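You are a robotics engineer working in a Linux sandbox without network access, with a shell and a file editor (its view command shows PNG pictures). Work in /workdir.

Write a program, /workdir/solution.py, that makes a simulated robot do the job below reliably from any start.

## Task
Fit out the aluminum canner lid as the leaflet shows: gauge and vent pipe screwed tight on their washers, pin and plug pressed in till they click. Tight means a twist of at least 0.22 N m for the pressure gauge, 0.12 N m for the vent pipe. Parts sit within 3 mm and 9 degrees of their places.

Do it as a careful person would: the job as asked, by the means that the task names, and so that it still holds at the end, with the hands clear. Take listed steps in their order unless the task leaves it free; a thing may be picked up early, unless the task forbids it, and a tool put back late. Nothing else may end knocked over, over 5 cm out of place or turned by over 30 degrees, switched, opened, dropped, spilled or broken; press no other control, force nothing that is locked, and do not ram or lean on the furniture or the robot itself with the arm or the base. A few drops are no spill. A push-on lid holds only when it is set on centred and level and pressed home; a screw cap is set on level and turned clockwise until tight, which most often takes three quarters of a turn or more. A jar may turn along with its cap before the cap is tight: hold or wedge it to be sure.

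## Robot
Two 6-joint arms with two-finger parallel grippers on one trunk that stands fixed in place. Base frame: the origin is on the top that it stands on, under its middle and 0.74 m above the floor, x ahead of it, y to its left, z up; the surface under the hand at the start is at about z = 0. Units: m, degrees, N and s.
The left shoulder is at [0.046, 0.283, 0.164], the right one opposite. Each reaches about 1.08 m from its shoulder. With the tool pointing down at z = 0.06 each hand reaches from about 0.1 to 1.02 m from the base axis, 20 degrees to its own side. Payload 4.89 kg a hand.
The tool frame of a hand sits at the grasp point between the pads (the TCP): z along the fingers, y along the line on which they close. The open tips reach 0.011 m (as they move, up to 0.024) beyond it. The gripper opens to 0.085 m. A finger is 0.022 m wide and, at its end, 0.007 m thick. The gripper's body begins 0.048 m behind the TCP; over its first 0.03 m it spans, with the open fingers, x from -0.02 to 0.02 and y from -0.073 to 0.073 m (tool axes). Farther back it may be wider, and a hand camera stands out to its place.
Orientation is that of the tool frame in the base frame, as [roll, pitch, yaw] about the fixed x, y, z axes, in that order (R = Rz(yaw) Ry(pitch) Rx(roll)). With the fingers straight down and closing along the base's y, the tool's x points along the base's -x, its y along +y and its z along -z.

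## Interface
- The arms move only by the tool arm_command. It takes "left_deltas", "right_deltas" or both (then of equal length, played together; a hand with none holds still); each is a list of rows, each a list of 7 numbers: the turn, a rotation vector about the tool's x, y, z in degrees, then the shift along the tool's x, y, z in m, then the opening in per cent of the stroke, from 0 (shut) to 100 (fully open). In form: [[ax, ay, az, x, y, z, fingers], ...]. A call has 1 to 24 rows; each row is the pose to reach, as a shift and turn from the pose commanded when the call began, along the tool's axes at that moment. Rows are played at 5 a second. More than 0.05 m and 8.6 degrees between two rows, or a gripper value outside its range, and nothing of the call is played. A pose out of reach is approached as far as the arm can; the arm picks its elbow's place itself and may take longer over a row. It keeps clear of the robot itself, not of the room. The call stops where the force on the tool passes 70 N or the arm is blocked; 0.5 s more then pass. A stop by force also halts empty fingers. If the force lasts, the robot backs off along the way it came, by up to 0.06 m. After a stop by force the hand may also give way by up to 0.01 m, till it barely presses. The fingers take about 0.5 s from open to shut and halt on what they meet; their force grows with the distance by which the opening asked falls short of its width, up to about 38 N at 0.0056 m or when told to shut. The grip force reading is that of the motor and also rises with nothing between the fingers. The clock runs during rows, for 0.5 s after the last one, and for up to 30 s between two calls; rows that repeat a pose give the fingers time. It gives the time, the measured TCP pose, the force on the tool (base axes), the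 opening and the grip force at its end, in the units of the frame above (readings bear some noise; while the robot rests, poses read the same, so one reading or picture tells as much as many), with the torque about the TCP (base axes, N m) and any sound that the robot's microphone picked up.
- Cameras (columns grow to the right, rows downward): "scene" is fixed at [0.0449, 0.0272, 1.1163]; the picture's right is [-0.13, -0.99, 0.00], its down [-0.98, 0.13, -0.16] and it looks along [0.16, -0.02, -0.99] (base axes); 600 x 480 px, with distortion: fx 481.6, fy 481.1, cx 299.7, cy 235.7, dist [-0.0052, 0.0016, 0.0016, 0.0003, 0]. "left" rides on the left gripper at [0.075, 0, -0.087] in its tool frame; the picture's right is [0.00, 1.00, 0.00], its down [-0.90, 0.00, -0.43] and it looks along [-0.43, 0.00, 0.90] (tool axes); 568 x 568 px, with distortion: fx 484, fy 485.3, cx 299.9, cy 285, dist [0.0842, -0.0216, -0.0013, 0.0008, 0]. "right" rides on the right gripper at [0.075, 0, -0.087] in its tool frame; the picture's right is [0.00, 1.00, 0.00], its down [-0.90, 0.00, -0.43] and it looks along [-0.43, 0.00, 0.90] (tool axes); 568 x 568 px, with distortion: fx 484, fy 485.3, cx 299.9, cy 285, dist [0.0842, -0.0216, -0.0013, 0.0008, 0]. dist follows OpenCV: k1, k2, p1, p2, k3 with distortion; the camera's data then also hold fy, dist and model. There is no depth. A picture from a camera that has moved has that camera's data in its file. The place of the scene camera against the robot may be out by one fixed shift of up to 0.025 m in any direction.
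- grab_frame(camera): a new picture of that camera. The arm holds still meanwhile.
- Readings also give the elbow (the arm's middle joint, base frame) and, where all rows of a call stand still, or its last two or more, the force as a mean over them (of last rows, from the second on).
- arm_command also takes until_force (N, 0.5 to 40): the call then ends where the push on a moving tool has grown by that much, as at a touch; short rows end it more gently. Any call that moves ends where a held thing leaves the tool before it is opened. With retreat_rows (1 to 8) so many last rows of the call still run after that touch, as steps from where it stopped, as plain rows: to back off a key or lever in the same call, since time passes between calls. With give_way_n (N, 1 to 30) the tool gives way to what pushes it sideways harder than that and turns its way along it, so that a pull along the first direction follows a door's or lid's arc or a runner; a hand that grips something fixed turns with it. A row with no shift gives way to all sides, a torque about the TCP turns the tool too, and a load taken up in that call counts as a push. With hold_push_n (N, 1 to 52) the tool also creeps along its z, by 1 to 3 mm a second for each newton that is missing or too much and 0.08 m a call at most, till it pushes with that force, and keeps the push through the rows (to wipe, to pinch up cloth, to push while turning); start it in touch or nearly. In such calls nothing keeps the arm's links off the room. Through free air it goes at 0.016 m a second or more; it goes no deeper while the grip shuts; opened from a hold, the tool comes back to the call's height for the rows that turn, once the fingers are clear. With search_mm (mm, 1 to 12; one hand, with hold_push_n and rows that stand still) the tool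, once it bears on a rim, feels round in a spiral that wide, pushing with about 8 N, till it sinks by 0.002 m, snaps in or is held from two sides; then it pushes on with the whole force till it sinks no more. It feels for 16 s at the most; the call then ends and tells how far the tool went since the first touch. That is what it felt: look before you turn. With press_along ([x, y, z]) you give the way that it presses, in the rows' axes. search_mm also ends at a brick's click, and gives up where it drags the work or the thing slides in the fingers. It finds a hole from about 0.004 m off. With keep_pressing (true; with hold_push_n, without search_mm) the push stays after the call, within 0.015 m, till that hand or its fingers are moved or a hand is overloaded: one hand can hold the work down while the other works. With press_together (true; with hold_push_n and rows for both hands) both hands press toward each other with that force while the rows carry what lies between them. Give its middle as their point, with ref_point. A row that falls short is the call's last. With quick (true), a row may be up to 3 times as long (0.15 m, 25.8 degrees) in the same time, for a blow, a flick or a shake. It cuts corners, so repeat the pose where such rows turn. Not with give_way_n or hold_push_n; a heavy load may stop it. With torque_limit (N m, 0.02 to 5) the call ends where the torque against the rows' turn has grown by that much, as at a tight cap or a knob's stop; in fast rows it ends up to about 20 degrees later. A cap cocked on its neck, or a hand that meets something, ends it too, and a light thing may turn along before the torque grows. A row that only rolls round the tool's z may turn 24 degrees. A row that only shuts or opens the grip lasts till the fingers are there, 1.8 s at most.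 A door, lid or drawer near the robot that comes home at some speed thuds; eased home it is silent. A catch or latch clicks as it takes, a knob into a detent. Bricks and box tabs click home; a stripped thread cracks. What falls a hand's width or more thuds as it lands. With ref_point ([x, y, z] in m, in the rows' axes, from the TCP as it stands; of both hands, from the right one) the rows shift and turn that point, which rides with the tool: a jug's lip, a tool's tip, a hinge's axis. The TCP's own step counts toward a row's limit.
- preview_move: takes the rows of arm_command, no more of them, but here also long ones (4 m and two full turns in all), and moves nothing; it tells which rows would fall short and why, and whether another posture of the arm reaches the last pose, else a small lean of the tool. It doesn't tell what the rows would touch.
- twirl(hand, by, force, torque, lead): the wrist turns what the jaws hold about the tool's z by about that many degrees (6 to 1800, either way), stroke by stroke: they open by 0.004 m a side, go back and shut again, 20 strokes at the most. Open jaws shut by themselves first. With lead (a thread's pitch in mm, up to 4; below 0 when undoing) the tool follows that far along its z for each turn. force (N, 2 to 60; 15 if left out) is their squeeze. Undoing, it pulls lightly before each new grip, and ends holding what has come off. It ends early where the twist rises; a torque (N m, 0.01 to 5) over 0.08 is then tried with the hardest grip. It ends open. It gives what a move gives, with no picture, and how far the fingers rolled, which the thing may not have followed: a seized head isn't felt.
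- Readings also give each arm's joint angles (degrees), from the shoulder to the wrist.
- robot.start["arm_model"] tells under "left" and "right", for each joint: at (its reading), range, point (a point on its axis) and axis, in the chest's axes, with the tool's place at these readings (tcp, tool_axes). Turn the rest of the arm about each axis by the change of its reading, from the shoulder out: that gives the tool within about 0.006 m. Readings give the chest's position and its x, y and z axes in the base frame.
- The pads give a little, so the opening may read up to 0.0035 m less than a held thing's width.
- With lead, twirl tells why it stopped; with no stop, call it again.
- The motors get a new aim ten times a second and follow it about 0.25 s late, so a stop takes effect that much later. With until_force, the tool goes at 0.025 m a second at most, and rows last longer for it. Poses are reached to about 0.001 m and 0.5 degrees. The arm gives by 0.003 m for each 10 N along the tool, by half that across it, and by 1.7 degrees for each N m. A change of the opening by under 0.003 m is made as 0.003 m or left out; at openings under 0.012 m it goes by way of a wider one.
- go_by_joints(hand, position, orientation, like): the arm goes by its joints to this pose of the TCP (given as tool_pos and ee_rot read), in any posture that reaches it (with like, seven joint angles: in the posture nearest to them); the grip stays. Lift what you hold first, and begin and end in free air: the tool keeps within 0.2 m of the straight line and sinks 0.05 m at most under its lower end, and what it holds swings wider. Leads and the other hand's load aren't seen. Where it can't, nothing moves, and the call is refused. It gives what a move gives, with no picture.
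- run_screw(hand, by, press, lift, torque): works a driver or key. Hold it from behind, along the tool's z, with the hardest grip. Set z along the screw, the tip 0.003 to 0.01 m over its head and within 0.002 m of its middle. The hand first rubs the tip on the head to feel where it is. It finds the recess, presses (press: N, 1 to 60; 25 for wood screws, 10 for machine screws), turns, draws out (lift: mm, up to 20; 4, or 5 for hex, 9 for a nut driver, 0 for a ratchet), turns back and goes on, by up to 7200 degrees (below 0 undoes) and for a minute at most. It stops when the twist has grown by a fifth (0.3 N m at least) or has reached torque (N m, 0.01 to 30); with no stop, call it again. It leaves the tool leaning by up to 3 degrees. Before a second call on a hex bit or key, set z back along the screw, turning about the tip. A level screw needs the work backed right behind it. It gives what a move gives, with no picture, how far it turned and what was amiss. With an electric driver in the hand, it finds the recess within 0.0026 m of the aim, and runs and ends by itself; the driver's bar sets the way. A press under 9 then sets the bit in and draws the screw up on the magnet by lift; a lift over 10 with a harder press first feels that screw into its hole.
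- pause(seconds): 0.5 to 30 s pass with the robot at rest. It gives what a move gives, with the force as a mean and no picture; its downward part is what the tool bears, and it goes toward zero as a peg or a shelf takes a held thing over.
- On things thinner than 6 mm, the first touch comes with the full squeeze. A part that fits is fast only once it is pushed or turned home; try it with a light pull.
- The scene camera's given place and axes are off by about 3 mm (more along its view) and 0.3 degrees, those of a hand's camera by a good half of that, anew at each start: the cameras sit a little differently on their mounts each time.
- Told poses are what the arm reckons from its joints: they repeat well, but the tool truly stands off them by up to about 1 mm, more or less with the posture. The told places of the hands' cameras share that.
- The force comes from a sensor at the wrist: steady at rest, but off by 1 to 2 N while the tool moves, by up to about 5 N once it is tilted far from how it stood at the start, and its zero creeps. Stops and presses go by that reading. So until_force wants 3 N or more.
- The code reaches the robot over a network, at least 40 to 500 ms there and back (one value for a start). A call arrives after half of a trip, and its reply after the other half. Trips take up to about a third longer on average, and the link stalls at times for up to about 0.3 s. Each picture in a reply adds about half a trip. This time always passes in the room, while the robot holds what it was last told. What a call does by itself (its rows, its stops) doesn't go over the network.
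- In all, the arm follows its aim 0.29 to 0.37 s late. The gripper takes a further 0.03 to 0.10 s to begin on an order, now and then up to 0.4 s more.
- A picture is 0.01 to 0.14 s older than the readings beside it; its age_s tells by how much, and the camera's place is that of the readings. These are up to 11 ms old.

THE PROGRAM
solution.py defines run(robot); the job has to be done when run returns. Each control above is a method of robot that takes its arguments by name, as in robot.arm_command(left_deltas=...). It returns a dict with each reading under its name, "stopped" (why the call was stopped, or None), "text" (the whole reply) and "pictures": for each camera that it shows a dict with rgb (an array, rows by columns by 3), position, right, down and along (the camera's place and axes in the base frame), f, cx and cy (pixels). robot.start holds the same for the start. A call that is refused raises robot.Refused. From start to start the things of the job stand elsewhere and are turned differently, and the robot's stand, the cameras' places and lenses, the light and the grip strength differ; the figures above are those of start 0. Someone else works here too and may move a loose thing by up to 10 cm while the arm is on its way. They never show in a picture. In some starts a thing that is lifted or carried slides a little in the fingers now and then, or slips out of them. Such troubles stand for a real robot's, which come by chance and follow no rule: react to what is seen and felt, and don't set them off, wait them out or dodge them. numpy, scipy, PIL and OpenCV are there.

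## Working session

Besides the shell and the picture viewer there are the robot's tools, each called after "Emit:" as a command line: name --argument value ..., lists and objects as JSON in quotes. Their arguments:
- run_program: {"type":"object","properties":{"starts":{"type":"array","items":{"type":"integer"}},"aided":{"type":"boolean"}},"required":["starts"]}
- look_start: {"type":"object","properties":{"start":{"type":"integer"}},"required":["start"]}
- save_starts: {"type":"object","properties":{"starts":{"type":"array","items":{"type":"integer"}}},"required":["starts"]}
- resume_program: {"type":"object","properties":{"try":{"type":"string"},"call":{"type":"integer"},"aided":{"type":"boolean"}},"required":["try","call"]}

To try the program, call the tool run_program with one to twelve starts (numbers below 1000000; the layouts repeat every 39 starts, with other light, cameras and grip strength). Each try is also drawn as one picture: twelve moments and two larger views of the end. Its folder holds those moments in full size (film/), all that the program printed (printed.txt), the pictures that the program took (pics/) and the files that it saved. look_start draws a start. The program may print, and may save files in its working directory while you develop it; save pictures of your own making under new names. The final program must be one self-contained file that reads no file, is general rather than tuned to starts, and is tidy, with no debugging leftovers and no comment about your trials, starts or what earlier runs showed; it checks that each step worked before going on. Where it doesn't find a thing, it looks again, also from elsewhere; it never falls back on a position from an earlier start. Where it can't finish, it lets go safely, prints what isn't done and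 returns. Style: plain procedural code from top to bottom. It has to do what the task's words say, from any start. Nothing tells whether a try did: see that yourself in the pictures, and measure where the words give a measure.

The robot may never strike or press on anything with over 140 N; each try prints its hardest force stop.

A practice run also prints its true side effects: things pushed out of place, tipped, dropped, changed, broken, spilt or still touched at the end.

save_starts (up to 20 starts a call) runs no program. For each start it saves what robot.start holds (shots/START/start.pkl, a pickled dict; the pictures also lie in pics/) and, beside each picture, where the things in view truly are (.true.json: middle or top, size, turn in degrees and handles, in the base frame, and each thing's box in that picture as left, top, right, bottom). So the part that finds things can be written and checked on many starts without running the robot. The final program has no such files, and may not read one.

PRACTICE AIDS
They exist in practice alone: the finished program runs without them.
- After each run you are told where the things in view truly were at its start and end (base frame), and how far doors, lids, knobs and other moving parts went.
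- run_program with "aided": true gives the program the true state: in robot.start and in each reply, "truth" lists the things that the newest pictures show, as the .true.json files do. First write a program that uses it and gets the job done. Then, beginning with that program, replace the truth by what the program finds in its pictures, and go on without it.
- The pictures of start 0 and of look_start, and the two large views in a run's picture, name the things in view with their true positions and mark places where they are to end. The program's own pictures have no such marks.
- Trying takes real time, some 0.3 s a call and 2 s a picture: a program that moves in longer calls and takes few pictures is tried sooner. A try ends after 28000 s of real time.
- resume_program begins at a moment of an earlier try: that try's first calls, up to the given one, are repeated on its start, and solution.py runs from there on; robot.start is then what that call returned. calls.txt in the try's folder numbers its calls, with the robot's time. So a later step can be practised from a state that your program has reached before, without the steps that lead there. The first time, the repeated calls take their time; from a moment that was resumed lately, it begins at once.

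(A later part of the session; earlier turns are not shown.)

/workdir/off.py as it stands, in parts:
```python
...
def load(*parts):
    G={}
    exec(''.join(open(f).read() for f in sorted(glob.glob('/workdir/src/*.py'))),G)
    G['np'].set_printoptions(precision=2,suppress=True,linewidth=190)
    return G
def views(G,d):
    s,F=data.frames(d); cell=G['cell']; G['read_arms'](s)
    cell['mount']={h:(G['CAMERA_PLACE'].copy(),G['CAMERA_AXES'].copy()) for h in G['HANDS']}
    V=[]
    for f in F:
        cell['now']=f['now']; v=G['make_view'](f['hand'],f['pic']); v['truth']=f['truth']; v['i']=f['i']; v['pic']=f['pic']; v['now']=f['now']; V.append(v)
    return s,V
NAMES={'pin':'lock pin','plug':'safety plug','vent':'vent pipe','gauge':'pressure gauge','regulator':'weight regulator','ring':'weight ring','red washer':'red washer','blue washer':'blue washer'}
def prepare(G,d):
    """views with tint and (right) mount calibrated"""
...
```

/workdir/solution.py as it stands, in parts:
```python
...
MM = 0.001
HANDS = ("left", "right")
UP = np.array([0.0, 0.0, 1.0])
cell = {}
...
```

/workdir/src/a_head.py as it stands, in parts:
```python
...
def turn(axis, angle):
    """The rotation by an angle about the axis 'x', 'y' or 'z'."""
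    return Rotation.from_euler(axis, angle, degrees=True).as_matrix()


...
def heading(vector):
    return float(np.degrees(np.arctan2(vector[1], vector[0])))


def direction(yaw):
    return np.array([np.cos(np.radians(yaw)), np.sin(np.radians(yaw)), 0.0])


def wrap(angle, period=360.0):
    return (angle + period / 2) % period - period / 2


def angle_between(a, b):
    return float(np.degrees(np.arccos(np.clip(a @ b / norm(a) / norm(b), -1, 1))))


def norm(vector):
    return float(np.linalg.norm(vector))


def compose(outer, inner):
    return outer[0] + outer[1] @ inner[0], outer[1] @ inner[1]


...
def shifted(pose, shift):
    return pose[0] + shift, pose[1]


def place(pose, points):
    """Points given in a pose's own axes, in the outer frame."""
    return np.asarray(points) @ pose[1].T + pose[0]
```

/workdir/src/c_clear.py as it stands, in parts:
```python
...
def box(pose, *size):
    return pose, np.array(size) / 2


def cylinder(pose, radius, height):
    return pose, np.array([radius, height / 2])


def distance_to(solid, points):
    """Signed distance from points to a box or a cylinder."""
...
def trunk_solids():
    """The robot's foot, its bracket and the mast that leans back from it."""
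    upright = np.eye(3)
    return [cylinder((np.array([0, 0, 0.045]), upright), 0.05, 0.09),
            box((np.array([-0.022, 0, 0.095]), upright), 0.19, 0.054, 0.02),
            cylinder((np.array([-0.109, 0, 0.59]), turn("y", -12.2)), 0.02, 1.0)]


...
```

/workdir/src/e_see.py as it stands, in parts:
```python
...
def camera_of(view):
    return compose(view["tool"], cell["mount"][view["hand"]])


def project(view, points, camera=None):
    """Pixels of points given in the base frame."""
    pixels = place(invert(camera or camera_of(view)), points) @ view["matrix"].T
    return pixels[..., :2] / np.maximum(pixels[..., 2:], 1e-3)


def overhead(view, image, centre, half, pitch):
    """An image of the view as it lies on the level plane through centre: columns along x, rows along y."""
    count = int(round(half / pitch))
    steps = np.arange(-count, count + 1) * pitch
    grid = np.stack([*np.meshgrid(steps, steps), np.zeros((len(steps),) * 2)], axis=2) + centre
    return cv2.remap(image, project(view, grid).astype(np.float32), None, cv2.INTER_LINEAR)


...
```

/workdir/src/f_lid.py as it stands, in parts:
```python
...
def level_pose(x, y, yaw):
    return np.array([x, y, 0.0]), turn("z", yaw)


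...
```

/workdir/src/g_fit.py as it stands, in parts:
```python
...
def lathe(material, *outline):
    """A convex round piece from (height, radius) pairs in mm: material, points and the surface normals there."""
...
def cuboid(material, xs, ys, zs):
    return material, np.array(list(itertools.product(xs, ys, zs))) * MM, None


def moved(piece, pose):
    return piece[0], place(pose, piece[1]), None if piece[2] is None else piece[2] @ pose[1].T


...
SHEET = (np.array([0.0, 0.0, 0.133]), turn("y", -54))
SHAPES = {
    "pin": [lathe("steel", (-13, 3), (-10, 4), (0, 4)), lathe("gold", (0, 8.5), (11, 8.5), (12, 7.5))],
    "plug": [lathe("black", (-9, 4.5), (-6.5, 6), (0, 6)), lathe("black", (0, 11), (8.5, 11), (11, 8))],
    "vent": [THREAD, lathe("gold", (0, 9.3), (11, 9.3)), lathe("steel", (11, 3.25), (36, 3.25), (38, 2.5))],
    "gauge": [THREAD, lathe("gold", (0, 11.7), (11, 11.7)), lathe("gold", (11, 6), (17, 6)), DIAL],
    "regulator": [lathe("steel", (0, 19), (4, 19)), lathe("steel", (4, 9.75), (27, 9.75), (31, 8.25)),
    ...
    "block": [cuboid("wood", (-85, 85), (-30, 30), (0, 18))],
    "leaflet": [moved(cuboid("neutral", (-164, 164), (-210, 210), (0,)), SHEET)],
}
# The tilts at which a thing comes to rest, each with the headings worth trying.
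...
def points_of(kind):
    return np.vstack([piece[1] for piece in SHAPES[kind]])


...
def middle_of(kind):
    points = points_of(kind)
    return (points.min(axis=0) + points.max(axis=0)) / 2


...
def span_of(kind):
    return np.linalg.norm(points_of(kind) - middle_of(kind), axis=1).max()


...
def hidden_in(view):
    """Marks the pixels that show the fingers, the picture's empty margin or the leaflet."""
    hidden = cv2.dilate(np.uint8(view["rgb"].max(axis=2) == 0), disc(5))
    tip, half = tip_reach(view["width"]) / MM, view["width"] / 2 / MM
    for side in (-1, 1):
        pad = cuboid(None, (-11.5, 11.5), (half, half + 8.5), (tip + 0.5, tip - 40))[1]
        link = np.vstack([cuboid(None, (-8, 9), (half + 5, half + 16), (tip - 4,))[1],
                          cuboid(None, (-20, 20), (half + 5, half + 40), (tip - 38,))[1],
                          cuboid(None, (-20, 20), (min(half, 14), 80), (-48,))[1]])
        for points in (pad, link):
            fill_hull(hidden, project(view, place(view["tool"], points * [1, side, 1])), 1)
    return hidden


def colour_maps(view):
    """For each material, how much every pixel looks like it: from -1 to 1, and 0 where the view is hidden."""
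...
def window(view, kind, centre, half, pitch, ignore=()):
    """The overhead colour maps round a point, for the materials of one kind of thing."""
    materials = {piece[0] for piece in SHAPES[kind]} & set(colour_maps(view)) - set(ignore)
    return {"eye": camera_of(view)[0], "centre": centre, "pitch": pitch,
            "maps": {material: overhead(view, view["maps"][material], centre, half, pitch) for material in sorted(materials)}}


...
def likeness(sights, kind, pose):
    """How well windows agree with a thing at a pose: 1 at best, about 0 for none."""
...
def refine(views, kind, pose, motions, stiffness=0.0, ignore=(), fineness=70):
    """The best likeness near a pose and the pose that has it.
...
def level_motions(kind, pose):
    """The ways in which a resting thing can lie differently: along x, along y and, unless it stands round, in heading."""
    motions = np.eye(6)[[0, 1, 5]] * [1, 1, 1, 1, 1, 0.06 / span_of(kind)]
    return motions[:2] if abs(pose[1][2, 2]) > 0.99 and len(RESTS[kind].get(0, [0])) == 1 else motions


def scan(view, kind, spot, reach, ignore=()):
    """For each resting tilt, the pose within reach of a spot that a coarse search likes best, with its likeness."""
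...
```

```bash
cd /workdir; cat > t12.py <<'E'
import off,glob,time
globals().update(off.load())
s,V=off.views(globals(),'runs/012_start1') if 0 else (None,None)
a=cv2.imread('runs/012_start1/a6.png')[230:340,205:325]; a=np.uint8(255*(a/255.)**0.6)
ims=[cv2.resize(a,(480,440),interpolation=cv2.INTER_CUBIC)]
for f in sorted(glob.glob('runs/005_start4/plug?.png')+glob.glob('runs/006_start1/plug*.png'))[:7]:
    a=cv2.imread(f)[::-1,::-1][228:338,208:328]; a=np.uint8(255*(a/255.)**0.6); ims.append(cv2.resize(a,(480,440),interpolation=cv2.INTER_CUBIC))
while len(ims)%4: ims.append(ims[0]*0)
cv2.imwrite('v/a.png',np.vstack([np.hstack(ims[i:i+4]) for i in range(0,len(ims),4)]))
E
python3 t12.py; ls runs/006_start1/*.png
```

```text
runs/006_start1/film.png
runs/006_start1/pin0.png
runs/006_start1/pin1.png
runs/006_start1/pin2.png
runs/006_start1/pin3.png
runs/006_start1/pin4.png
runs/006_start1/plug0.png
runs/006_start1/plug1.png
runs/006_start1/plug2.png
runs/006_start1/plug3.png
runs/006_start1/plug4.png
runs/006_start1/reg0.png
runs/006_start1/reg1.png
runs/006_start1/reg2.png
runs/006_start1/reg3.png
runs/006_start1/reg4.png
runs/006_start1/ring0.png
runs/006_start1/ring1.png
runs/006_start1/ring2.png
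runs/006_start1/ring3.png
runs/006_start1/ring4.png
runs/006_start1/tmp.png
runs/006_start1/vent0.png
runs/006_start1/vent1.png
runs/006_start1/vent2.png
runs/006_start1/vent3.png
runs/006_start1/vent4.png
runs/006_start1/wb0.png
runs/006_start1/wb1.png
runs/006_start1/wb2.png
```

View /workdir/v/a.png

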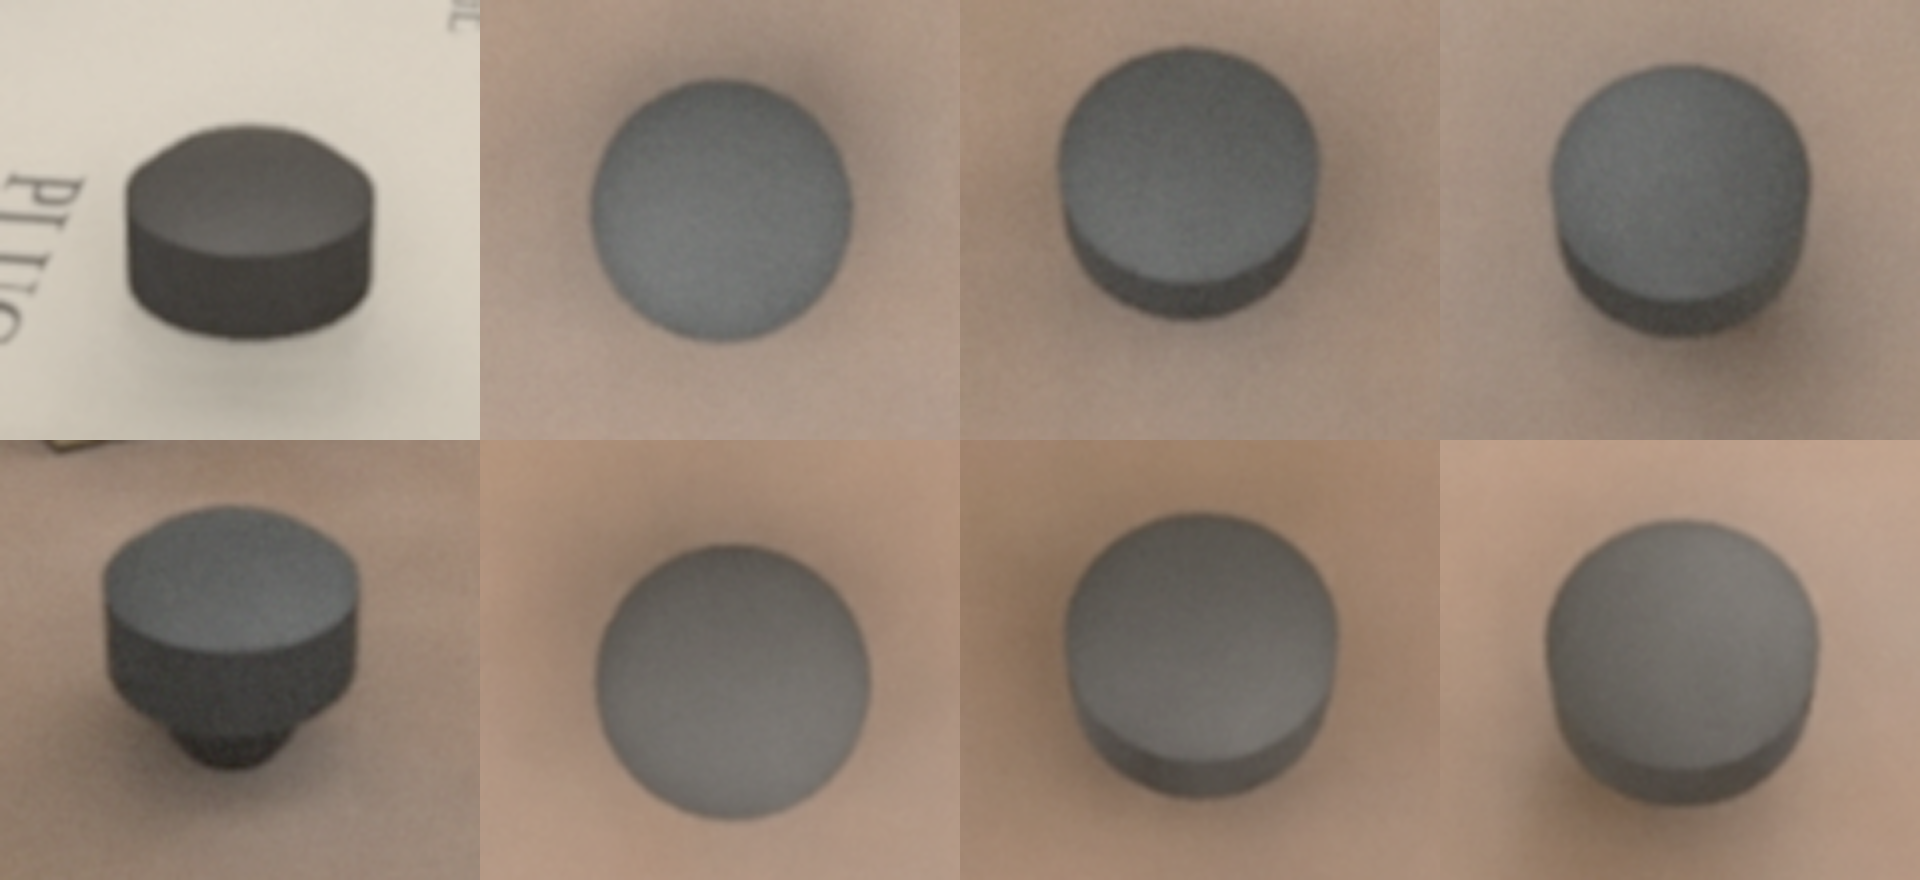

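```bash
cd /workdir; python3 - <<'E'
s=open('src/g_fit.py').read()
s=s.replace('''[lathe("black", (-9, 4.5), (-6.5, 6), (0, 6)), lathe("black", (0, 11), (8.5, 11), (11, 8))]''','''[lathe("black", (-9, 4.5), (-5.5, 6), (0, 6)), lathe("black", (0, 11), (8, 11), (11, 6))]''')
s=s.replace('''    "leaflet": [moved(cuboid("neutral", (-164, 164), (-210, 210), (0,)), SHEET)],
''','''    "bar": [cuboid("wood", (-5, 5), (-26, 26), (0, 8))],
    "leaflet": [moved(cuboid("neutral", (-164, 164), (-210, 210), (0,)), SHEET)],
''')
s=s.replace("the fingers, the picture's empty margin or the leaflet.","the fingers or the picture's empty margin.")
open('src/g_fit.py','w').write(s)
E
cat > src/h_world.py <<'E'


# ---------------------------------------------------------------- what stands where

LID_TOP, LID_RADIUS, BLOCK_TOP = 0.030, 0.135, 0.018
PARTS = ("plug", "pin", "blue washer", "red washer", "vent", "gauge", "regulator", "ring 1", "ring 2")
LIKELY = 0.5


def kind_of(name):
    return name.rstrip(" 12")


def middle(name, pose=None):
    return place(pose or cell["things"][name], middle_of(kind_of(name)))


def solids_of(kind, pose):
    """Boxes and cylinders that fill a thing."""
    if kind == "leaflet":
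        return [box(compose(compose(pose, SHEET), (-0.045 * UP, np.eye(3))), 0.335, 0.43, 0.1)]
    solids = []
    for material, points, normals in SHAPES[kind]:
        size, centre = np.ptp(points, axis=0), (points.min(axis=0) + points.max(axis=0)) / 2
        if normals is None:
            solids.append(box(compose(pose, (centre, np.eye(3))), *size))
        elif abs(size[0] - size[1]) > MM:
            solids.append(cylinder(compose(pose, (centre, turn("x", 90))), size[0] / 2, size[1]))
        elif material != "gap":
            solids.append(cylinder(compose(pose, (centre, np.eye(3))), size[0] / 2, size[2]))
    return solids


def lid_solids():
    if cell["lid"] is None:
        return []
    pose = shifted(cell["lid"], LID_TOP / 2 * UP)
    return [cylinder(pose, LID_RADIUS, LID_TOP), box(pose, 0.336, 0.08, LID_TOP)]


def known_solids(without=()):
    """Everything on the table, but for what a hand holds, and the wall behind it."""
    solids = lid_solids() + [box((np.array([1.32, 0, 0.5]), np.eye(3)), 1.0, 3.0, 1.0)]
    if "leaflet" not in cell["things"]:
        solids.append(box((np.array([0.7, 0, 0.135]), np.eye(3)), 0.36, 0.9, 0.27))
    for name, pose in cell["things"].items():
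        if name not in without and name != cell["held"]:
            solids += solids_of(kind_of(name), pose)
    return solids


def load_balls(hand):
    """Balls that fill what a hand holds, in the tool's axes."""
    if cell["held"] is None or cell["holder"] != hand:
        return None
    balls = []
    for (centre, axes), (radius, half) in solids_of(kind_of(cell["held"]), cell["in hand"]):
        size = min(radius, half)
        steps = np.linspace(-1, 1, 5)[:, None] * (half - size) * axes[:, 2]
        rim = [axes @ direction(angle) * (radius - size) for angle in range(0, 360, 45)]
        balls += [np.r_[centre + step, size] for step in (steps if half > radius else rim)]
    return np.array(balls)


def clutter_height():
    return 0.085 if "leaflet" not in cell["things"] else max([0.05] + [
        place(pose, points_of(kind_of(name)))[:, 2].max() for name, pose in cell["things"].items()
        if name in PARTS and name not in cell["fitted"] and name != cell["held"]])


def support(point):
    """The spot under a point on which a thing would rest: on the lid, a block, a bar or the table."""
    carriers = lid_solids()[:1] + [solids_of(kind_of(name), pose)[0] for name, pose in cell["things"].items()
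                                   if kind_of(name) in ("block", "bar")]
    tops = [centre[2] + half[-1] for (centre, axes), half in carriers
            if distance_to(((centre, axes), half), np.r_[point[:2], centre[2]]) < 0]
    return np.r_[point[:2], max(tops, default=0.0)]


def robot_solids():
    """The trunk and the feet of both arms."""
    feet = [cylinder((cell["base"][hand] * [1, 1, 0.7], np.eye(3)), 0.072, 0.23) for hand in HANDS]
    return trunk_solids() + feet


def in_line_of_sight(eye, points, solids):
    """For rows of points, whether no solid lies between them and the eye."""
    rays = eye + np.linspace(0, 1, 40)[:, None, None] * (np.atleast_2d(points) - eye)
    return np.all([distance_to(solid, rays).min(axis=0) > 0.004 for solid in solids], axis=0)


def screens():
    leaflet = solids_of("leaflet", cell["things"]["leaflet"]) if "leaflet" in cell["things"] else []
    return robot_solids() + leaflet


def shown_in(view, points):
    """For rows of points, whether the view has them in plain sight."""
    pixels = project(view, np.atleast_2d(points))
    columns, rows = np.clip(pixels, 0, np.array(view["rgb"].shape[1::-1]) - 1).astype(int).T
    return (hidden_in(view)[rows, columns] == 0) & in_line_of_sight(camera_of(view)[0], points, screens())


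def unseen_on(spot):
    """Steel cannot be told from the lid."""
    return ("steel",) if spot[2] > LID_TOP - MM else ()


def sightings(views, kind, stride=0.06):
    """Poses at which the views show something like a thing of this kind, the likeliest first."""
    grid = np.array([support(np.array(xy)) for xy in itertools.product(np.arange(-0.08, 0.8, stride), np.arange(-0.72, 0.73, stride))])
    if "washer" in kind and not any(kind_of(name) == "bar" for name in cell["things"]):
        grid[:, 2] += 0.008 * np.isclose(grid[:, 2], BLOCK_TOP)
    if kind in ("block", "leaflet"):
        grid[:, 2] = 0
    rough = []
    for view in views:
        pixels = project(view, grid)
        for spot in grid[np.all((pixels > -30) & (pixels < np.array(view["rgb"].shape[1::-1]) + 30), axis=1)]:
            if kind not in ("ring", "gauge") or not unseen_on(spot):
                rough += [(score, pose, view, unseen_on(spot)) for score, pose in scan(view, kind, spot, 0.6 * stride, unseen_on(spot))
                          if score > 0.3 and shown_in(view, middle(kind, pose))[0]]
    found = []
    for _, pose, view, ignore in sorted(rough, key=lambda entry: -entry[0]):
        if len(found) < 8 and sum(norm(middle(kind, pose) - middle(kind, other)) < 0.025 for _, other in found) < 2:
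            found.append(refine([view], kind, pose, level_motions(kind, pose), ignore=ignore, fineness=35))
    return sorted(found, key=lambda entry: -entry[0])
E
cat > t13.py <<'E'
import off,glob,time,sys
globals().update(off.load())
for d in sorted(glob.glob('runs/010_*'))[int(sys.argv[1])::2]:
    s,V=off.prepare(globals(),d); cell.update(things={},held=None,fitted={})
    S=V[:8]; T={}
    for f in V:
        for t in f['truth']: T[(t['name'],tuple(t['centre']))]=t
    print('==',d)
    for kind,n in [('leaflet','leaflet'),('block','block')]+list(off.NAMES.items()):
        t0=time.time(); R=sightings(S,kind,0.2 if kind=='leaflet' else 0.12 if kind=='block' else 0.06); out=''; seen=[]
        for q,p in R:
            m=middle(kind,p)
            if any(norm(m-x)<0.025 for x in seen): continue
            seen.append(m)
            t=min(T.values(),key=lambda t:norm(m[:2]-t['centre'][:2])); e=norm(m[:2]-t['centre'][:2])
            if n in t['name'] and e<0.03: out+=f" [{q:.2f} e{e*1e3:.0f}"+(f" y{wrap(heading(p[1][:,0])-t['yaw'],90):.0f}" if kind in('leaflet','block') else '')+"]"
            elif q>0.4: out+=f" {q:.2f}@"+(t['name'].split()[-1] if e<0.05 else f"({m[0]:.2f},{m[1]:.2f})")+f"T{angle_between(p[1][:,2],UP):.0f}"
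        print(f"  {kind:10s} {time.time()-t0:.1f}s",out)
        if kind=='leaflet': cell['things']['leaflet']=R[0][1]
        if kind=='block':
            cell['things']['block 1']=R[0][1]; cell['things']['block 2']=[p for q,p in R if norm(p[0]-R[0][1][0])>0.06][0]
E
(OMP_NUM_THREADS=1 python3 t13.py 0 > v/o0.txt 2>&1 &  OMP_NUM_THREADS=1 python3 t13.py 1 > v/o1.txt 2>&1; wait); cat v/o0.txt
```

```text
== runs/010_start14
  leaflet    0.8s 
Traceback (most recent call last):
  File "/workdir/t13.py", line 19, in <module>
    if kind=='leaflet': cell['things']['leaflet']=R[0][1]
                                                  ~^^^
IndexError: list index out of range
```

```bash
cd /workdir; python3 - <<'E'
s=open('src/h_world.py').read()
s=s.replace('''    if kind in ("block", "leaflet"):
        grid[:, 2] = 0
''','''    if kind == "block":
        grid[:, 2] = 0
''')
s+='''

def see_leaflet(views):
    """The leaflet's pose, from all views at once, since each shows only a piece of it."""
    rough = [entry for view in views for y in (-0.25, 0, 0.25) for entry in scan(view, "leaflet", np.array([0.65, y, 0]), 0.13)]
    motions = level_motions("leaflet", (None, np.eye(3)))
    fits = [refine(views, "leaflet", pose, motions, fineness=40) for _, pose in sorted(rough, key=lambda entry: -entry[0])[:5]]
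    return max(fits, key=lambda entry: entry[0], default=(0, None))
'''
open('src/h_world.py','w').write(s)
s=open('t13.py').read()
s=s.replace("R=sightings(S,kind,0.2 if kind=='leaflet' else 0.12 if kind=='block' else 0.06)","R=[see_leaflet(S)] if kind=='leaflet' else sightings(S,kind,0.12 if kind=='block' else 0.06)")
s=s.replace("elif q>0.4:","elif q>0.4 or kind=='leaflet':")
open('t13.py','w').write(s)
E
(OMP_NUM_THREADS=1 python3 t13.py 0 > v/o0.txt 2>&1 &  OMP_NUM_THREADS=1 python3 t13.py 1 > v/o1.txt 2>&1; wait); cat v/o0.txt
```

```text
== runs/010_start14
  leaflet    0.9s  [0.04 e10 y1]
  block      1.8s  [0.83 e3 y-0] 0.65@washerT0
  pin        7.2s  [0.82 e4] 0.54@pipeT90
  plug       9.6s  [0.82 e1] 0.54@regulatorT90 0.46@(0.31,0.08)T90 0.45@(0.30,0.06)T90 0.43@(0.37,0.08)T90
  vent       17.9s  [0.71 e2] 0.54@pinT90
  gauge      30.5s  [0.72 e3] 0.52@regulatorT0 0.52@gaugeT90 0.41@ringT0
  regulator  23.5s  0.99@(0.35,0.10)T0 0.98@(0.31,0.09)T0 [0.76 e2] 0.64@(0.35,-0.18)T0
  ring       1.1s  [0.87 e4] [0.81 e3] 0.63@regulatorT0
  red washer 0.7s  [0.76 e0] [0.73 e5]
  blue washer 0.9s  [0.63 e11] [0.56 e2]
== runs/010_start17
  leaflet    1.0s  [0.05 e4 y1]
  block      1.9s  [0.77 e2 y0] 0.47@blockT0 0.46@washerT0
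  pin        6.7s  [0.79 e1] 0.50@pipeT90
  plug       9.2s  [0.81 e1] 0.55@regulatorT90 0.44@(0.14,-0.08)T90 0.43@(0.15,-0.15)T90 0.42@(0.15,-0.15)T90 0.42@(0.41,-0.13)T90
  vent       17.6s  [0.74 e2] 0.52@pinT90
  gauge      29.5s  [0.76 e1] 0.61@gaugeT0 [0.57 e28] 0.48@(0.12,-0.10)T0
  regulator  21.9s  0.78@(0.42,-0.12)T0 [0.76 e1] 0.71@(0.14,-0.13)T0 0.70@(0.14,-0.10)T0 0.58@(0.42,-0.09)T0
  ring       1.0s  [0.87 e0] [0.64 e0] 0.64@regulatorT0
  red washer 0.8s  [0.76 e0] 0.54@washerT0
  blue washer 0.9s  [0.49 e0]
== runs/010_start23
  leaflet    0.9s  0.04@leafletT0
  block      1.4s  [0.83 e0 y-0] 0.79@washerT0 0.51@blockT0
  pin        6.7s  [0.82 e1] 0.54@pipeT90
  plug       8.0s  [0.84 e2] 0.50@regulatorT90 0.45@(0.41,-0.00)T90 0.42@(0.16,-0.09)T90
  vent       17.0s  [0.70 e1] 0.53@gaugeT0 0.50@pinT90
  gauge      30.4s  [0.83 e2] [0.63 e22] 0.60@gaugeT0 [0.57 e28] 0.49@(0.14,-0.03)T0 0.47@ringT0
  regulator  22.2s  0.86@(0.43,-0.05)T0 0.85@(0.15,-0.07)T0 0.82@(0.43,-0.02)T0 [0.73 e0] 0.61@(0.15,-0.04)T0
  ring       1.1s  [0.83 e1] [0.82 e1]
  red washer 0.8s  [0.77 e0]
  blue washer 1.0s  [0.62 e0] [0.59 e21]
== runs/010_start30
  leaflet    1.0s  0.03@(0.65,0.09)T0
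  block      1.7s  0.79@washerT0 [0.70 e3 y-0]
  pin        6.8s  [0.80 e1] 0.58@pipeT90 0.40@gaugeT90
  plug       7.8s  [0.78 e4] 0.46@regulatorT180 0.44@(0.41,0.07)T90 0.43@(0.34,-0.18)T90 0.43@(0.40,-0.18)T90
  vent       17.1s  [0.73 e1] 0.55@gaugeT0 0.52@pinT90
  gauge      27.3s  [0.84 e1] [0.61 e16] [0.59 e27] [0.57 e20] 0.44@ringT0
  regulator  17.8s  0.86@(0.36,0.10)T0 0.84@(0.40,0.09)T0 0.64@(0.39,-0.19)T0 0.63@(0.35,-0.19)T0
  ring       0.9s  [0.84 e2] [0.83 e2] 0.53@regulatorT0
  red washer 0.5s  [0.73 e1] [0.70 e10]
  blue washer 0.7s  [0.44 e1]
== runs/010_start35
  leaflet    0.7s  [0.04 e15 y12]
  block      1.2s  0.67@washerT0 [0.62 e3 y0]
  pin        5.7s  [0.74 e2] 0.62@pipeT90
  plug       7.0s  [0.81 e2] 0.43@(0.42,0.06)T90 0.43@(0.41,-0.21)T90 0.42@(0.43,0.07)T90 0.42@(0.35,-0.18)T90
  vent       13.4s  [0.71 e3] 0.53@pinT90 0.51@gaugeT0
  gauge      23.7s  [0.82 e3] 0.78@gaugeT0 [0.59 e29] [0.57 e29]
  regulator  17.1s  0.93@(0.40,0.08)T0 0.82@(0.37,0.09)T0 [0.74 e1] 0.60@(0.36,-0.20)T103 0.58@(0.40,-0.20)T0
  ring       0.8s  [0.89 e2] [0.88 e3] 0.52@regulatorT0
  red washer 0.6s  [0.77 e2] [0.75 e5] [0.63 e24]
  blue washer 0.7s  [0.60 e7] [0.56 e1]
== runs/010_start4
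  leaflet    0.8s  0.03@leafletT0
  block      1.3s  [0.68 e1 y-0] 0.61@washerT0
  pin        5.7s  [0.77 e0] 0.48@pipeT90
  plug       7.8s  [0.80 e1] 0.53@regulatorT90 0.45@(0.28,-0.10)T90 0.43@(0.27,-0.09)T90 0.42@(0.37,0.15)T90
  vent       14.0s  [0.65 e1] 0.53@pinT90
  gauge      22.7s  [0.73 e2] [0.63 e19] 0.55@(0.24,-0.07)T0 0.46@ringT0 0.41@ringT0
  regulator  16.5s  [0.77 e1] 0.63@(0.29,-0.12)T0 0.60@(0.33,0.16)T103 0.57@(0.28,-0.09)T0 0.56@(0.36,0.16)T0
  ring       0.8s  [0.89 e1] [0.81 e1] 0.53@regulatorT0
  red washer 0.6s  [0.74 e0] [0.71 e13]
  blue washer 0.7s  [0.51 e1]
```

```bash
cd /workdir; cat > t14.py <<'E'
import off,glob,time,sys
globals().update(off.load())
s,V=off.prepare(globals(),'runs/010_start23'); cell.update(things={},held=None,fitted={})
t=[t for f in V for t in f['truth'] if t['name']=='leaflet'][0]; pose=level_pose(*t['centre'][:2],t['yaw']+90); print(t)
A=[];B=[]
for v in [V[i] for i in (0,1,4,5,2,3)]:
    im=v['rgb'][...,::-1].clip(0,255).astype(np.uint8).copy()
    cv2.polylines(im,[cv2.convexHull(np.int32(project(v,place(pose,points_of('leaflet')))))],True,(0,255,0))
    h=hidden_in(v); im[(h>0)&(cv2.erode(h,np.ones((3,3)))==0)]=(255,0,255)
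    A.append(im); B.append(cv2.cvtColor(np.uint8((colour_maps(v)['neutral']+1)*127),cv2.COLOR_GRAY2BGR))
cv2.imwrite('v/a.png',cv2.resize(np.vstack([np.hstack(A),np.hstack(B)]),None,fx=0.55,fy=0.55,interpolation=cv2.INTER_AREA))
print([likeness([window(v,'leaflet',middle('leaflet',pose),0.5,0.005)],'leaflet',pose) for v in V[:8]])
E
python3 t14.py
```

```text
{'name': 'leaflet', 'centre': [0.663, -0.123, 0.133], 'size': [0.42, 0.193, 0.265], 'yaw': -90.0, 'tilt': 0, 'foot_top_z': [0.0, 0.265]}
[0.0014133767727098506, 0.10222577343817654, 0.0, 0.0, 0.05739982655591021, 0.10418222813947145, 0.0, 0.0]
```

View /workdir/v/a.png

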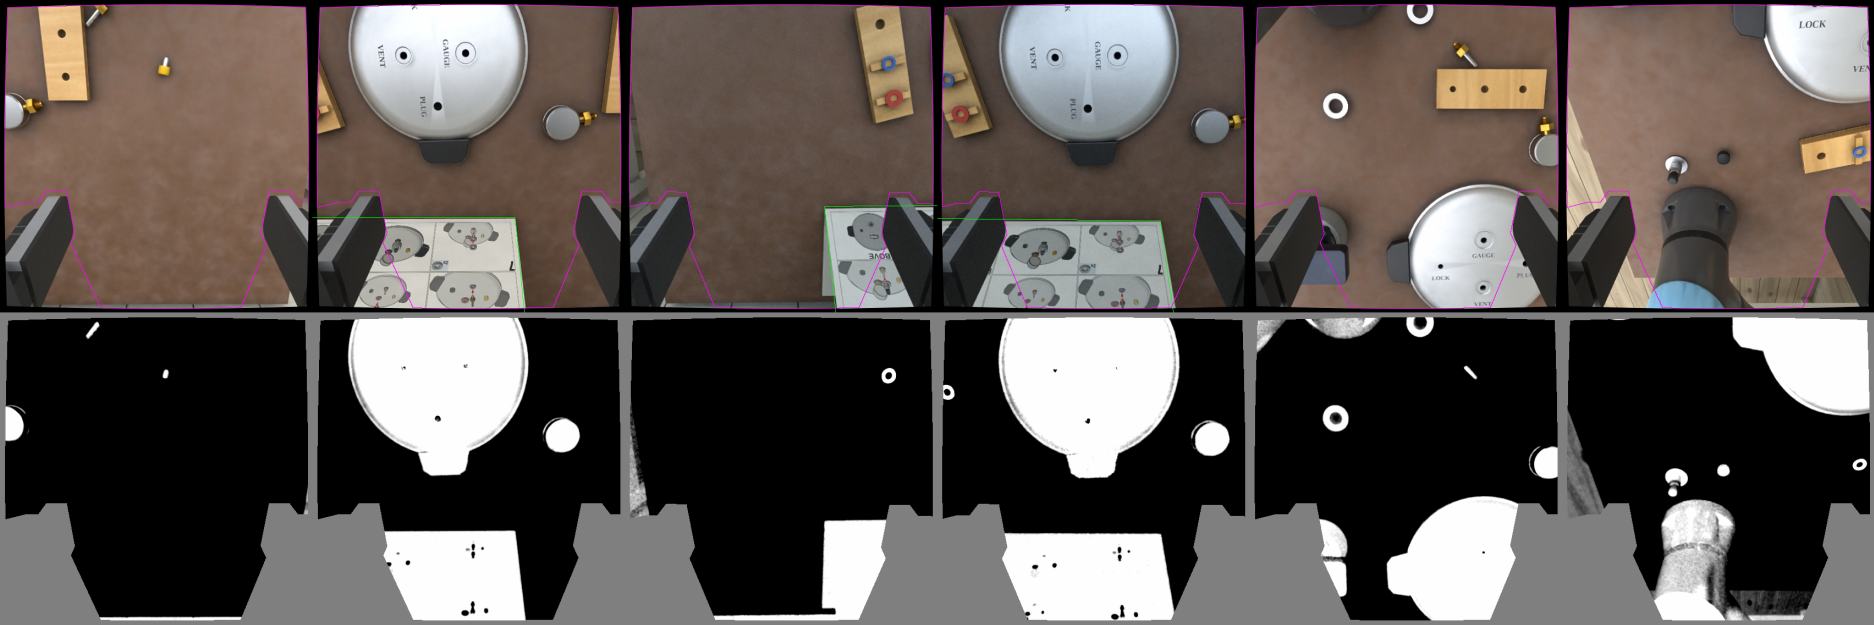

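```bash
cd /workdir; python3 - <<'E'
s=open('src/g_fit.py').read()
s=s.replace('''    "leaflet": [moved(cuboid("neutral", (-164, 164), (-210, 210), (0,)), SHEET)],
''','''    "leaflet": [moved(cuboid("neutral", (-164, -90), (-210, 210), (0,)), SHEET),
                moved(cuboid("paper", (-90, -40), (-240, 240), (0,)), SHEET)],
''')
s=s.replace('''        link = np.vstack([cuboid(None, (-8, 9), (half + 5, half + 16), (tip - 4,))[1],
                          cuboid(None, (-20, 20), (half + 5, half + 40), (tip - 38,))[1],
                          cuboid(None, (-20, 20), (min(half, 14), 80), (-48,))[1]])
''','''        link = np.vstack([cuboid(None, (-8, 8), (half + 5, half + 13), (tip - 5,))[1],
                          cuboid(None, (-20, 20), (half + 5, half + 50), (tip - 40, -48))[1]])
''')
open('src/g_fit.py','w').write(s)
s=open('src/h_world.py').read()
old=s[s.index("def sightings("):s.index("def see_leaflet(")]
new='''def blobs(view, material, size, centre, half):
    """Points near centre round which a view shows a patch of a material, about this size."""
    pitch = size / 10
    values = overhead(view, colour_maps(view)[material], centre, half + size, pitch)
    contrast = cv2.GaussianBlur(values, (0, 0), 4) - cv2.GaussianBlur(values, (0, 0), 10)
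    rows, columns = np.nonzero((contrast > 0.3) & (contrast == cv2.dilate(contrast, np.ones((25, 25)))))
    order = np.argsort(-contrast[rows, columns])
    points = centre + (np.stack([columns, rows, 0 * rows], axis=1)[order] - [len(values) // 2] * np.array([1, 1, 0])) * pitch
    return points[shown_in(view, points)][:8] if len(points) else []


def sightings(views, kind, centre=np.array([0.35, 0, 0]), half=0.72, on_lid=False):
    """Likeness and pose wherever the views show something like a thing of this kind, the likeliest first."""
    material, size = TELLTALES[kind]
    rough = []
    for view in views:
        for point in blobs(view, material, size * MM, np.r_[centre[:2], 0.02], half):
            spot = support(point) * [1, 1, kind != "block"]
            if "washer" in kind and spot[2] == BLOCK_TOP and "bar 1" not in cell["things"]:
                spot[2] += 0.008
            on_handle = any(distance_to(solid, point) < 0 for solid in lid_solids()[1:]) and spot[2] == 0
            if not on_handle and (not unseen_on(spot) or on_lid and material != "steel"):
                rough += [(*entry, view, unseen_on(spot)) for entry in scan(view, kind, spot, 0.012 + 0.6 * span_of(kind), unseen_on(spot))]
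    found = []
    for score, pose, view, ignore in sorted(rough, key=lambda entry: -entry[0]):
        if score > 0.25 and len(found) < 8 and sum(norm(middle(kind, pose) - middle(kind, other)) < 0.025 for _, other in found) < 2:
            found.append(refine([view], kind, pose, level_motions(kind, pose), ignore=ignore, fineness=35))
    return sorted(found, key=lambda entry: -entry[0])


'''
s=s.replace(old,new)
s=s.replace('''LIKELY = 0.5
''','''LIKELY = 0.5
# The material that gives a thing away, and the size in mm of the patch that it makes.
TELLTALES = {"pin": ("gold", 14), "plug": ("black", 20), "vent": ("gold", 16), "gauge": ("steel", 42), "ring": ("steel", 36),
             "regulator": ("black", 16), "red washer": ("red", 24), "blue washer": ("blue", 20), "block": ("wood", 80)}
''')
s=s.replace("np.array([0.65, y, 0]), 0.13)","np.array([0.6, y, 0]), 0.14)")
s=s.replace("max(tops, default=0.0)]","round(max(tops, default=0.0), 4)]")
open('src/h_world.py','w').write(s)
s=open('t13.py').read()
s=s.replace("sightings(S,kind,0.12 if kind=='block' else 0.06)","sightings(S,kind)").replace("m=middle(kind,p)\n","m=middle(kind,p) if kind!='leaflet' else p[0]\n").replace("if n in t['name'] and e<0.03","if n in t['name'] and e<0.03 or kind=='block' and t['name']=='blue washer'")
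s=s.replace('''print(f"  {kind:10s} {time.time()-t0:.1f}s",out)''','''print(f" {kind[:5]}{out}",end=';')''').replace("print('==',d)","print('\\n==',d[-7:],end=' ')")
open('t13.py','w').write(s)
E
time (OMP_NUM_THREADS=1 python3 t13.py 0 > v/o0.txt 2>&1 &  OMP_NUM_THREADS=1 python3 t13.py 1 > v/o1.txt 2>&1; wait); cat v/o0.txt v/o1.txt
```

```text
== start14  leafl [0.19 e4 y-0]; block [0.82 e3 y0] [0.65 e0 y-0]; pin [0.82 e4] 0.54@pipeT90; plug [0.82 e1] 0.54@regulatorT90; vent [0.71 e2] 0.54@pinT90; gauge [0.72 e3] 0.52@gaugeT90 0.46@regulatorT0 0.44@regulatorT0 0.43@gaugeT90 0.40@ringT0; regul [0.76 e2] 0.51@washerT103 0.42@(0.49,0.60)T103 0.41@(0.02,0.36)T103; ring [0.87 e3] [0.81 e3] 0.63@regulatorT0; red w [0.76 e0]; blue  [0.56 e2];
== start17  leafl [0.20 e4 y-0]; block [0.77 e1 y-0] [0.51 e3 y-1]; pin [0.79 e2] 0.50@pipeT90; plug [0.81 e1] 0.55@regulatorT90; vent [0.74 e2] 0.52@pinT90; gauge [0.76 e1] [0.62 e25] 0.61@gaugeT0 0.43@regulatorT0; regul [0.75 e1] 0.49@ringT103 0.41@(0.77,-0.49)T103; ring [0.87 e0] 0.63@regulatorT0; red w [0.76 e0]; blue ;
== start23  leafl [0.18 e6 y-1]; block [0.82 e1 y0] [0.79 e1 y0]; pin [0.82 e1] 0.54@pipeT90; plug [0.84 e2] 0.49@regulatorT90 0.47@regulatorT90; vent [0.70 e1] 0.54@gaugeT0 0.50@pinT90; gauge [0.83 e2] [0.63 e24] [0.55 e30] [0.55 e29] 0.48@ringT0 0.42@ringT0; regul [0.73 e1] 0.44@plugT0 0.44@(0.77,-0.35)T103 0.41@(0.02,0.37)T103; ring [0.83 e0] [0.81 e1]; red w [0.77 e0]; blue  [0.61 e0];
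== start30  leafl [0.17 e10 y-0]; block [0.79 e1 y0] [0.70 e2 y-0]; pin [0.79 e1] 0.58@pipeT90 0.40@gaugeT90; plug [0.78 e4] 0.47@regulatorT90; vent [0.73 e1] 0.55@gaugeT0 0.52@pinT90; gauge [0.85 e1] [0.60 e8] 0.54@gaugeT0 0.45@ringT0 0.41@regulatorT0 0.40@ringT0; regul [0.69 e1] [0.56 e25] 0.42@(0.03,0.35)T103; ring [0.86 e1] [0.85 e1] 0.53@regulatorT0; red w [0.73 e1]; blue ;
== start35  leafl [0.19 e2 y-0]; block [0.68 e1 y0] [0.63 e2 y-1]; pin [0.73 e2] 0.62@pipeT90; plug [0.81 e2] 0.46@regulatorT90; vent [0.79 e3] 0.53@pinT90 0.50@gaugeT0; gauge [0.82 e3] [0.73 e24] 0.63@gaugeT0 0.47@ringT0 0.43@ringT0 0.42@ringT0; regul [0.74 e1] 0.40@(0.51,0.60)T103 0.40@plugT103; ring [0.89 e2] [0.88 e3] 0.52@regulatorT0; red w [0.77 e2]; blue ;
== _start4  leafl [0.19 e5 y1]; block [0.68 e1 y0] [0.62 e1 y-1]; pin [0.77 e0] 0.48@pipeT90; plug [0.80 e1] 0.51@regulatorT90; vent [0.65 e1] 0.52@pinT90; gauge [0.74 e2] [0.61 e17] 0.43@ringT0 0.43@ringT0 0.40@regulatorT0; regul [0.77 e1] 0.52@ringT103; ring [0.89 e1] [0.80 e1] 0.53@regulatorT0; red w [0.74 e0]; blue ;
== start16  leafl [0.23 e4 y0]; block [0.85 e0 y-0] [0.70 e2 y-0]; pin [0.67 e1] 0.66@pipeT90; plug [0.78 e3] 0.53@regulatorT90 0.41@regulatorT90; vent [0.79 e1]; gauge [0.78 e1] [0.66 e15] 0.52@regulatorT0 0.42@ringT0; regul [0.77 e1] [0.50 e24] 0.49@ringT103 0.47@(0.72,0.34)T103 0.47@(0.73,-0.20)T103; ring [0.88 e1] [0.81 e1] 0.59@regulatorT0; red w [0.76 e1]; blue  [0.55 e0];
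== _start2  leafl [0.25 e6 y0]; block [0.86 e1 y-0] [0.80 e0 y-1]; pin [0.74 e1] 0.53@pipeT90; plug [0.79 e0] 0.43@regulatorT90 0.42@regulatorT0 0.41@(0.32,0.74)T90; vent [0.71 e1] 0.53@pinT90 0.43@gaugeT0; gauge [0.83 e1] 0.63@gaugeT0 0.45@ringT0 0.45@ringT0 0.42@ringT0; regul [0.76 e1] 0.44@(0.35,0.64)T103 0.40@(0.77,0.31)T103; ring [0.86 e0] [0.84 e0]; red w [0.77 e1]; blue  [0.61 e1];
== start28  leafl [0.18 e4 y-0]; block [0.77 e0 y0] [0.71 e3 y0]; pin [0.82 e1] 0.62@pipeT90; plug [0.82 e1] 0.49@regulatorT90; vent [0.78 e0] 0.61@pinT0 0.51@ringT0; gauge [0.76 e3] [0.68 e14] 0.60@gaugeT0 0.43@regulatorT0; regul [0.71 e1]; ring [0.84 e1] 0.64@regulatorT0; red w [0.78 e0]; blue  [0.55 e1];
== start34  leafl [0.20 e5 y0]; block [0.75 e1 y0] [0.70 e1 y1]; pin [0.83 e1] 0.59@pipeT90 0.41@ringT180; plug [0.81 e2] 0.47@regulatorT90; vent [0.78 e1] 0.55@pinT90; gauge [0.73 e1] [0.56 e13] 0.44@ringT0 0.40@ringT0; regul [0.72 e1] [0.58 e28]; ring [0.84 e1] 0.45@regulatorT0; red w [0.75 e1]; blue ;
== start38  leafl [0.18 e16 y1]; block [0.76 e1 y-1] [0.65 e1 y-0]; pin [0.81 e0] 0.59@pipeT90 0.41@gaugeT90; plug [0.82 e0] 0.53@regulatorT90 0.41@regulatorT90; vent [0.77 e1] 0.52@pinT90 0.41@gaugeT90; gauge [0.83 e2] [0.65 e19] 0.53@regulatorT0; regul [0.74 e1] 0.42@(0.02,-0.37)T103 0.40@(0.02,0.37)T103; ring [0.89 e1] [0.84 e1] 0.61@regulatorT0; red w [0.75 e0]; blue ;
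== _start5  leafl [0.19 e5 y0]; block [0.67 e1 y-0] [0.62 e2 y-0]; pin [0.81 e0] 0.57@pipeT90; plug [0.78 e1] 0.46@regulatorT90 0.42@(0.34,0.73)T90; vent [0.71 e1] 0.53@pinT90 0.45@gaugeT0; gauge [0.82 e1] 0.63@gaugeT0 0.63@gaugeT0 [0.59 e7] 0.42@ringT0 0.42@ringT0; regul [0.75 e1] 0.56@(0.37,0.64)T103 0.48@(0.37,-0.64)T103 0.45@(0.02,0.36)T103 0.45@(0.53,-0.65)T103; ring [0.83 e1] [0.82 e0]; red w [0.65 e1]; blue  [0.54 e2];
real	0m55.092s
user	1m44.326s
sys	0m1.500s
```

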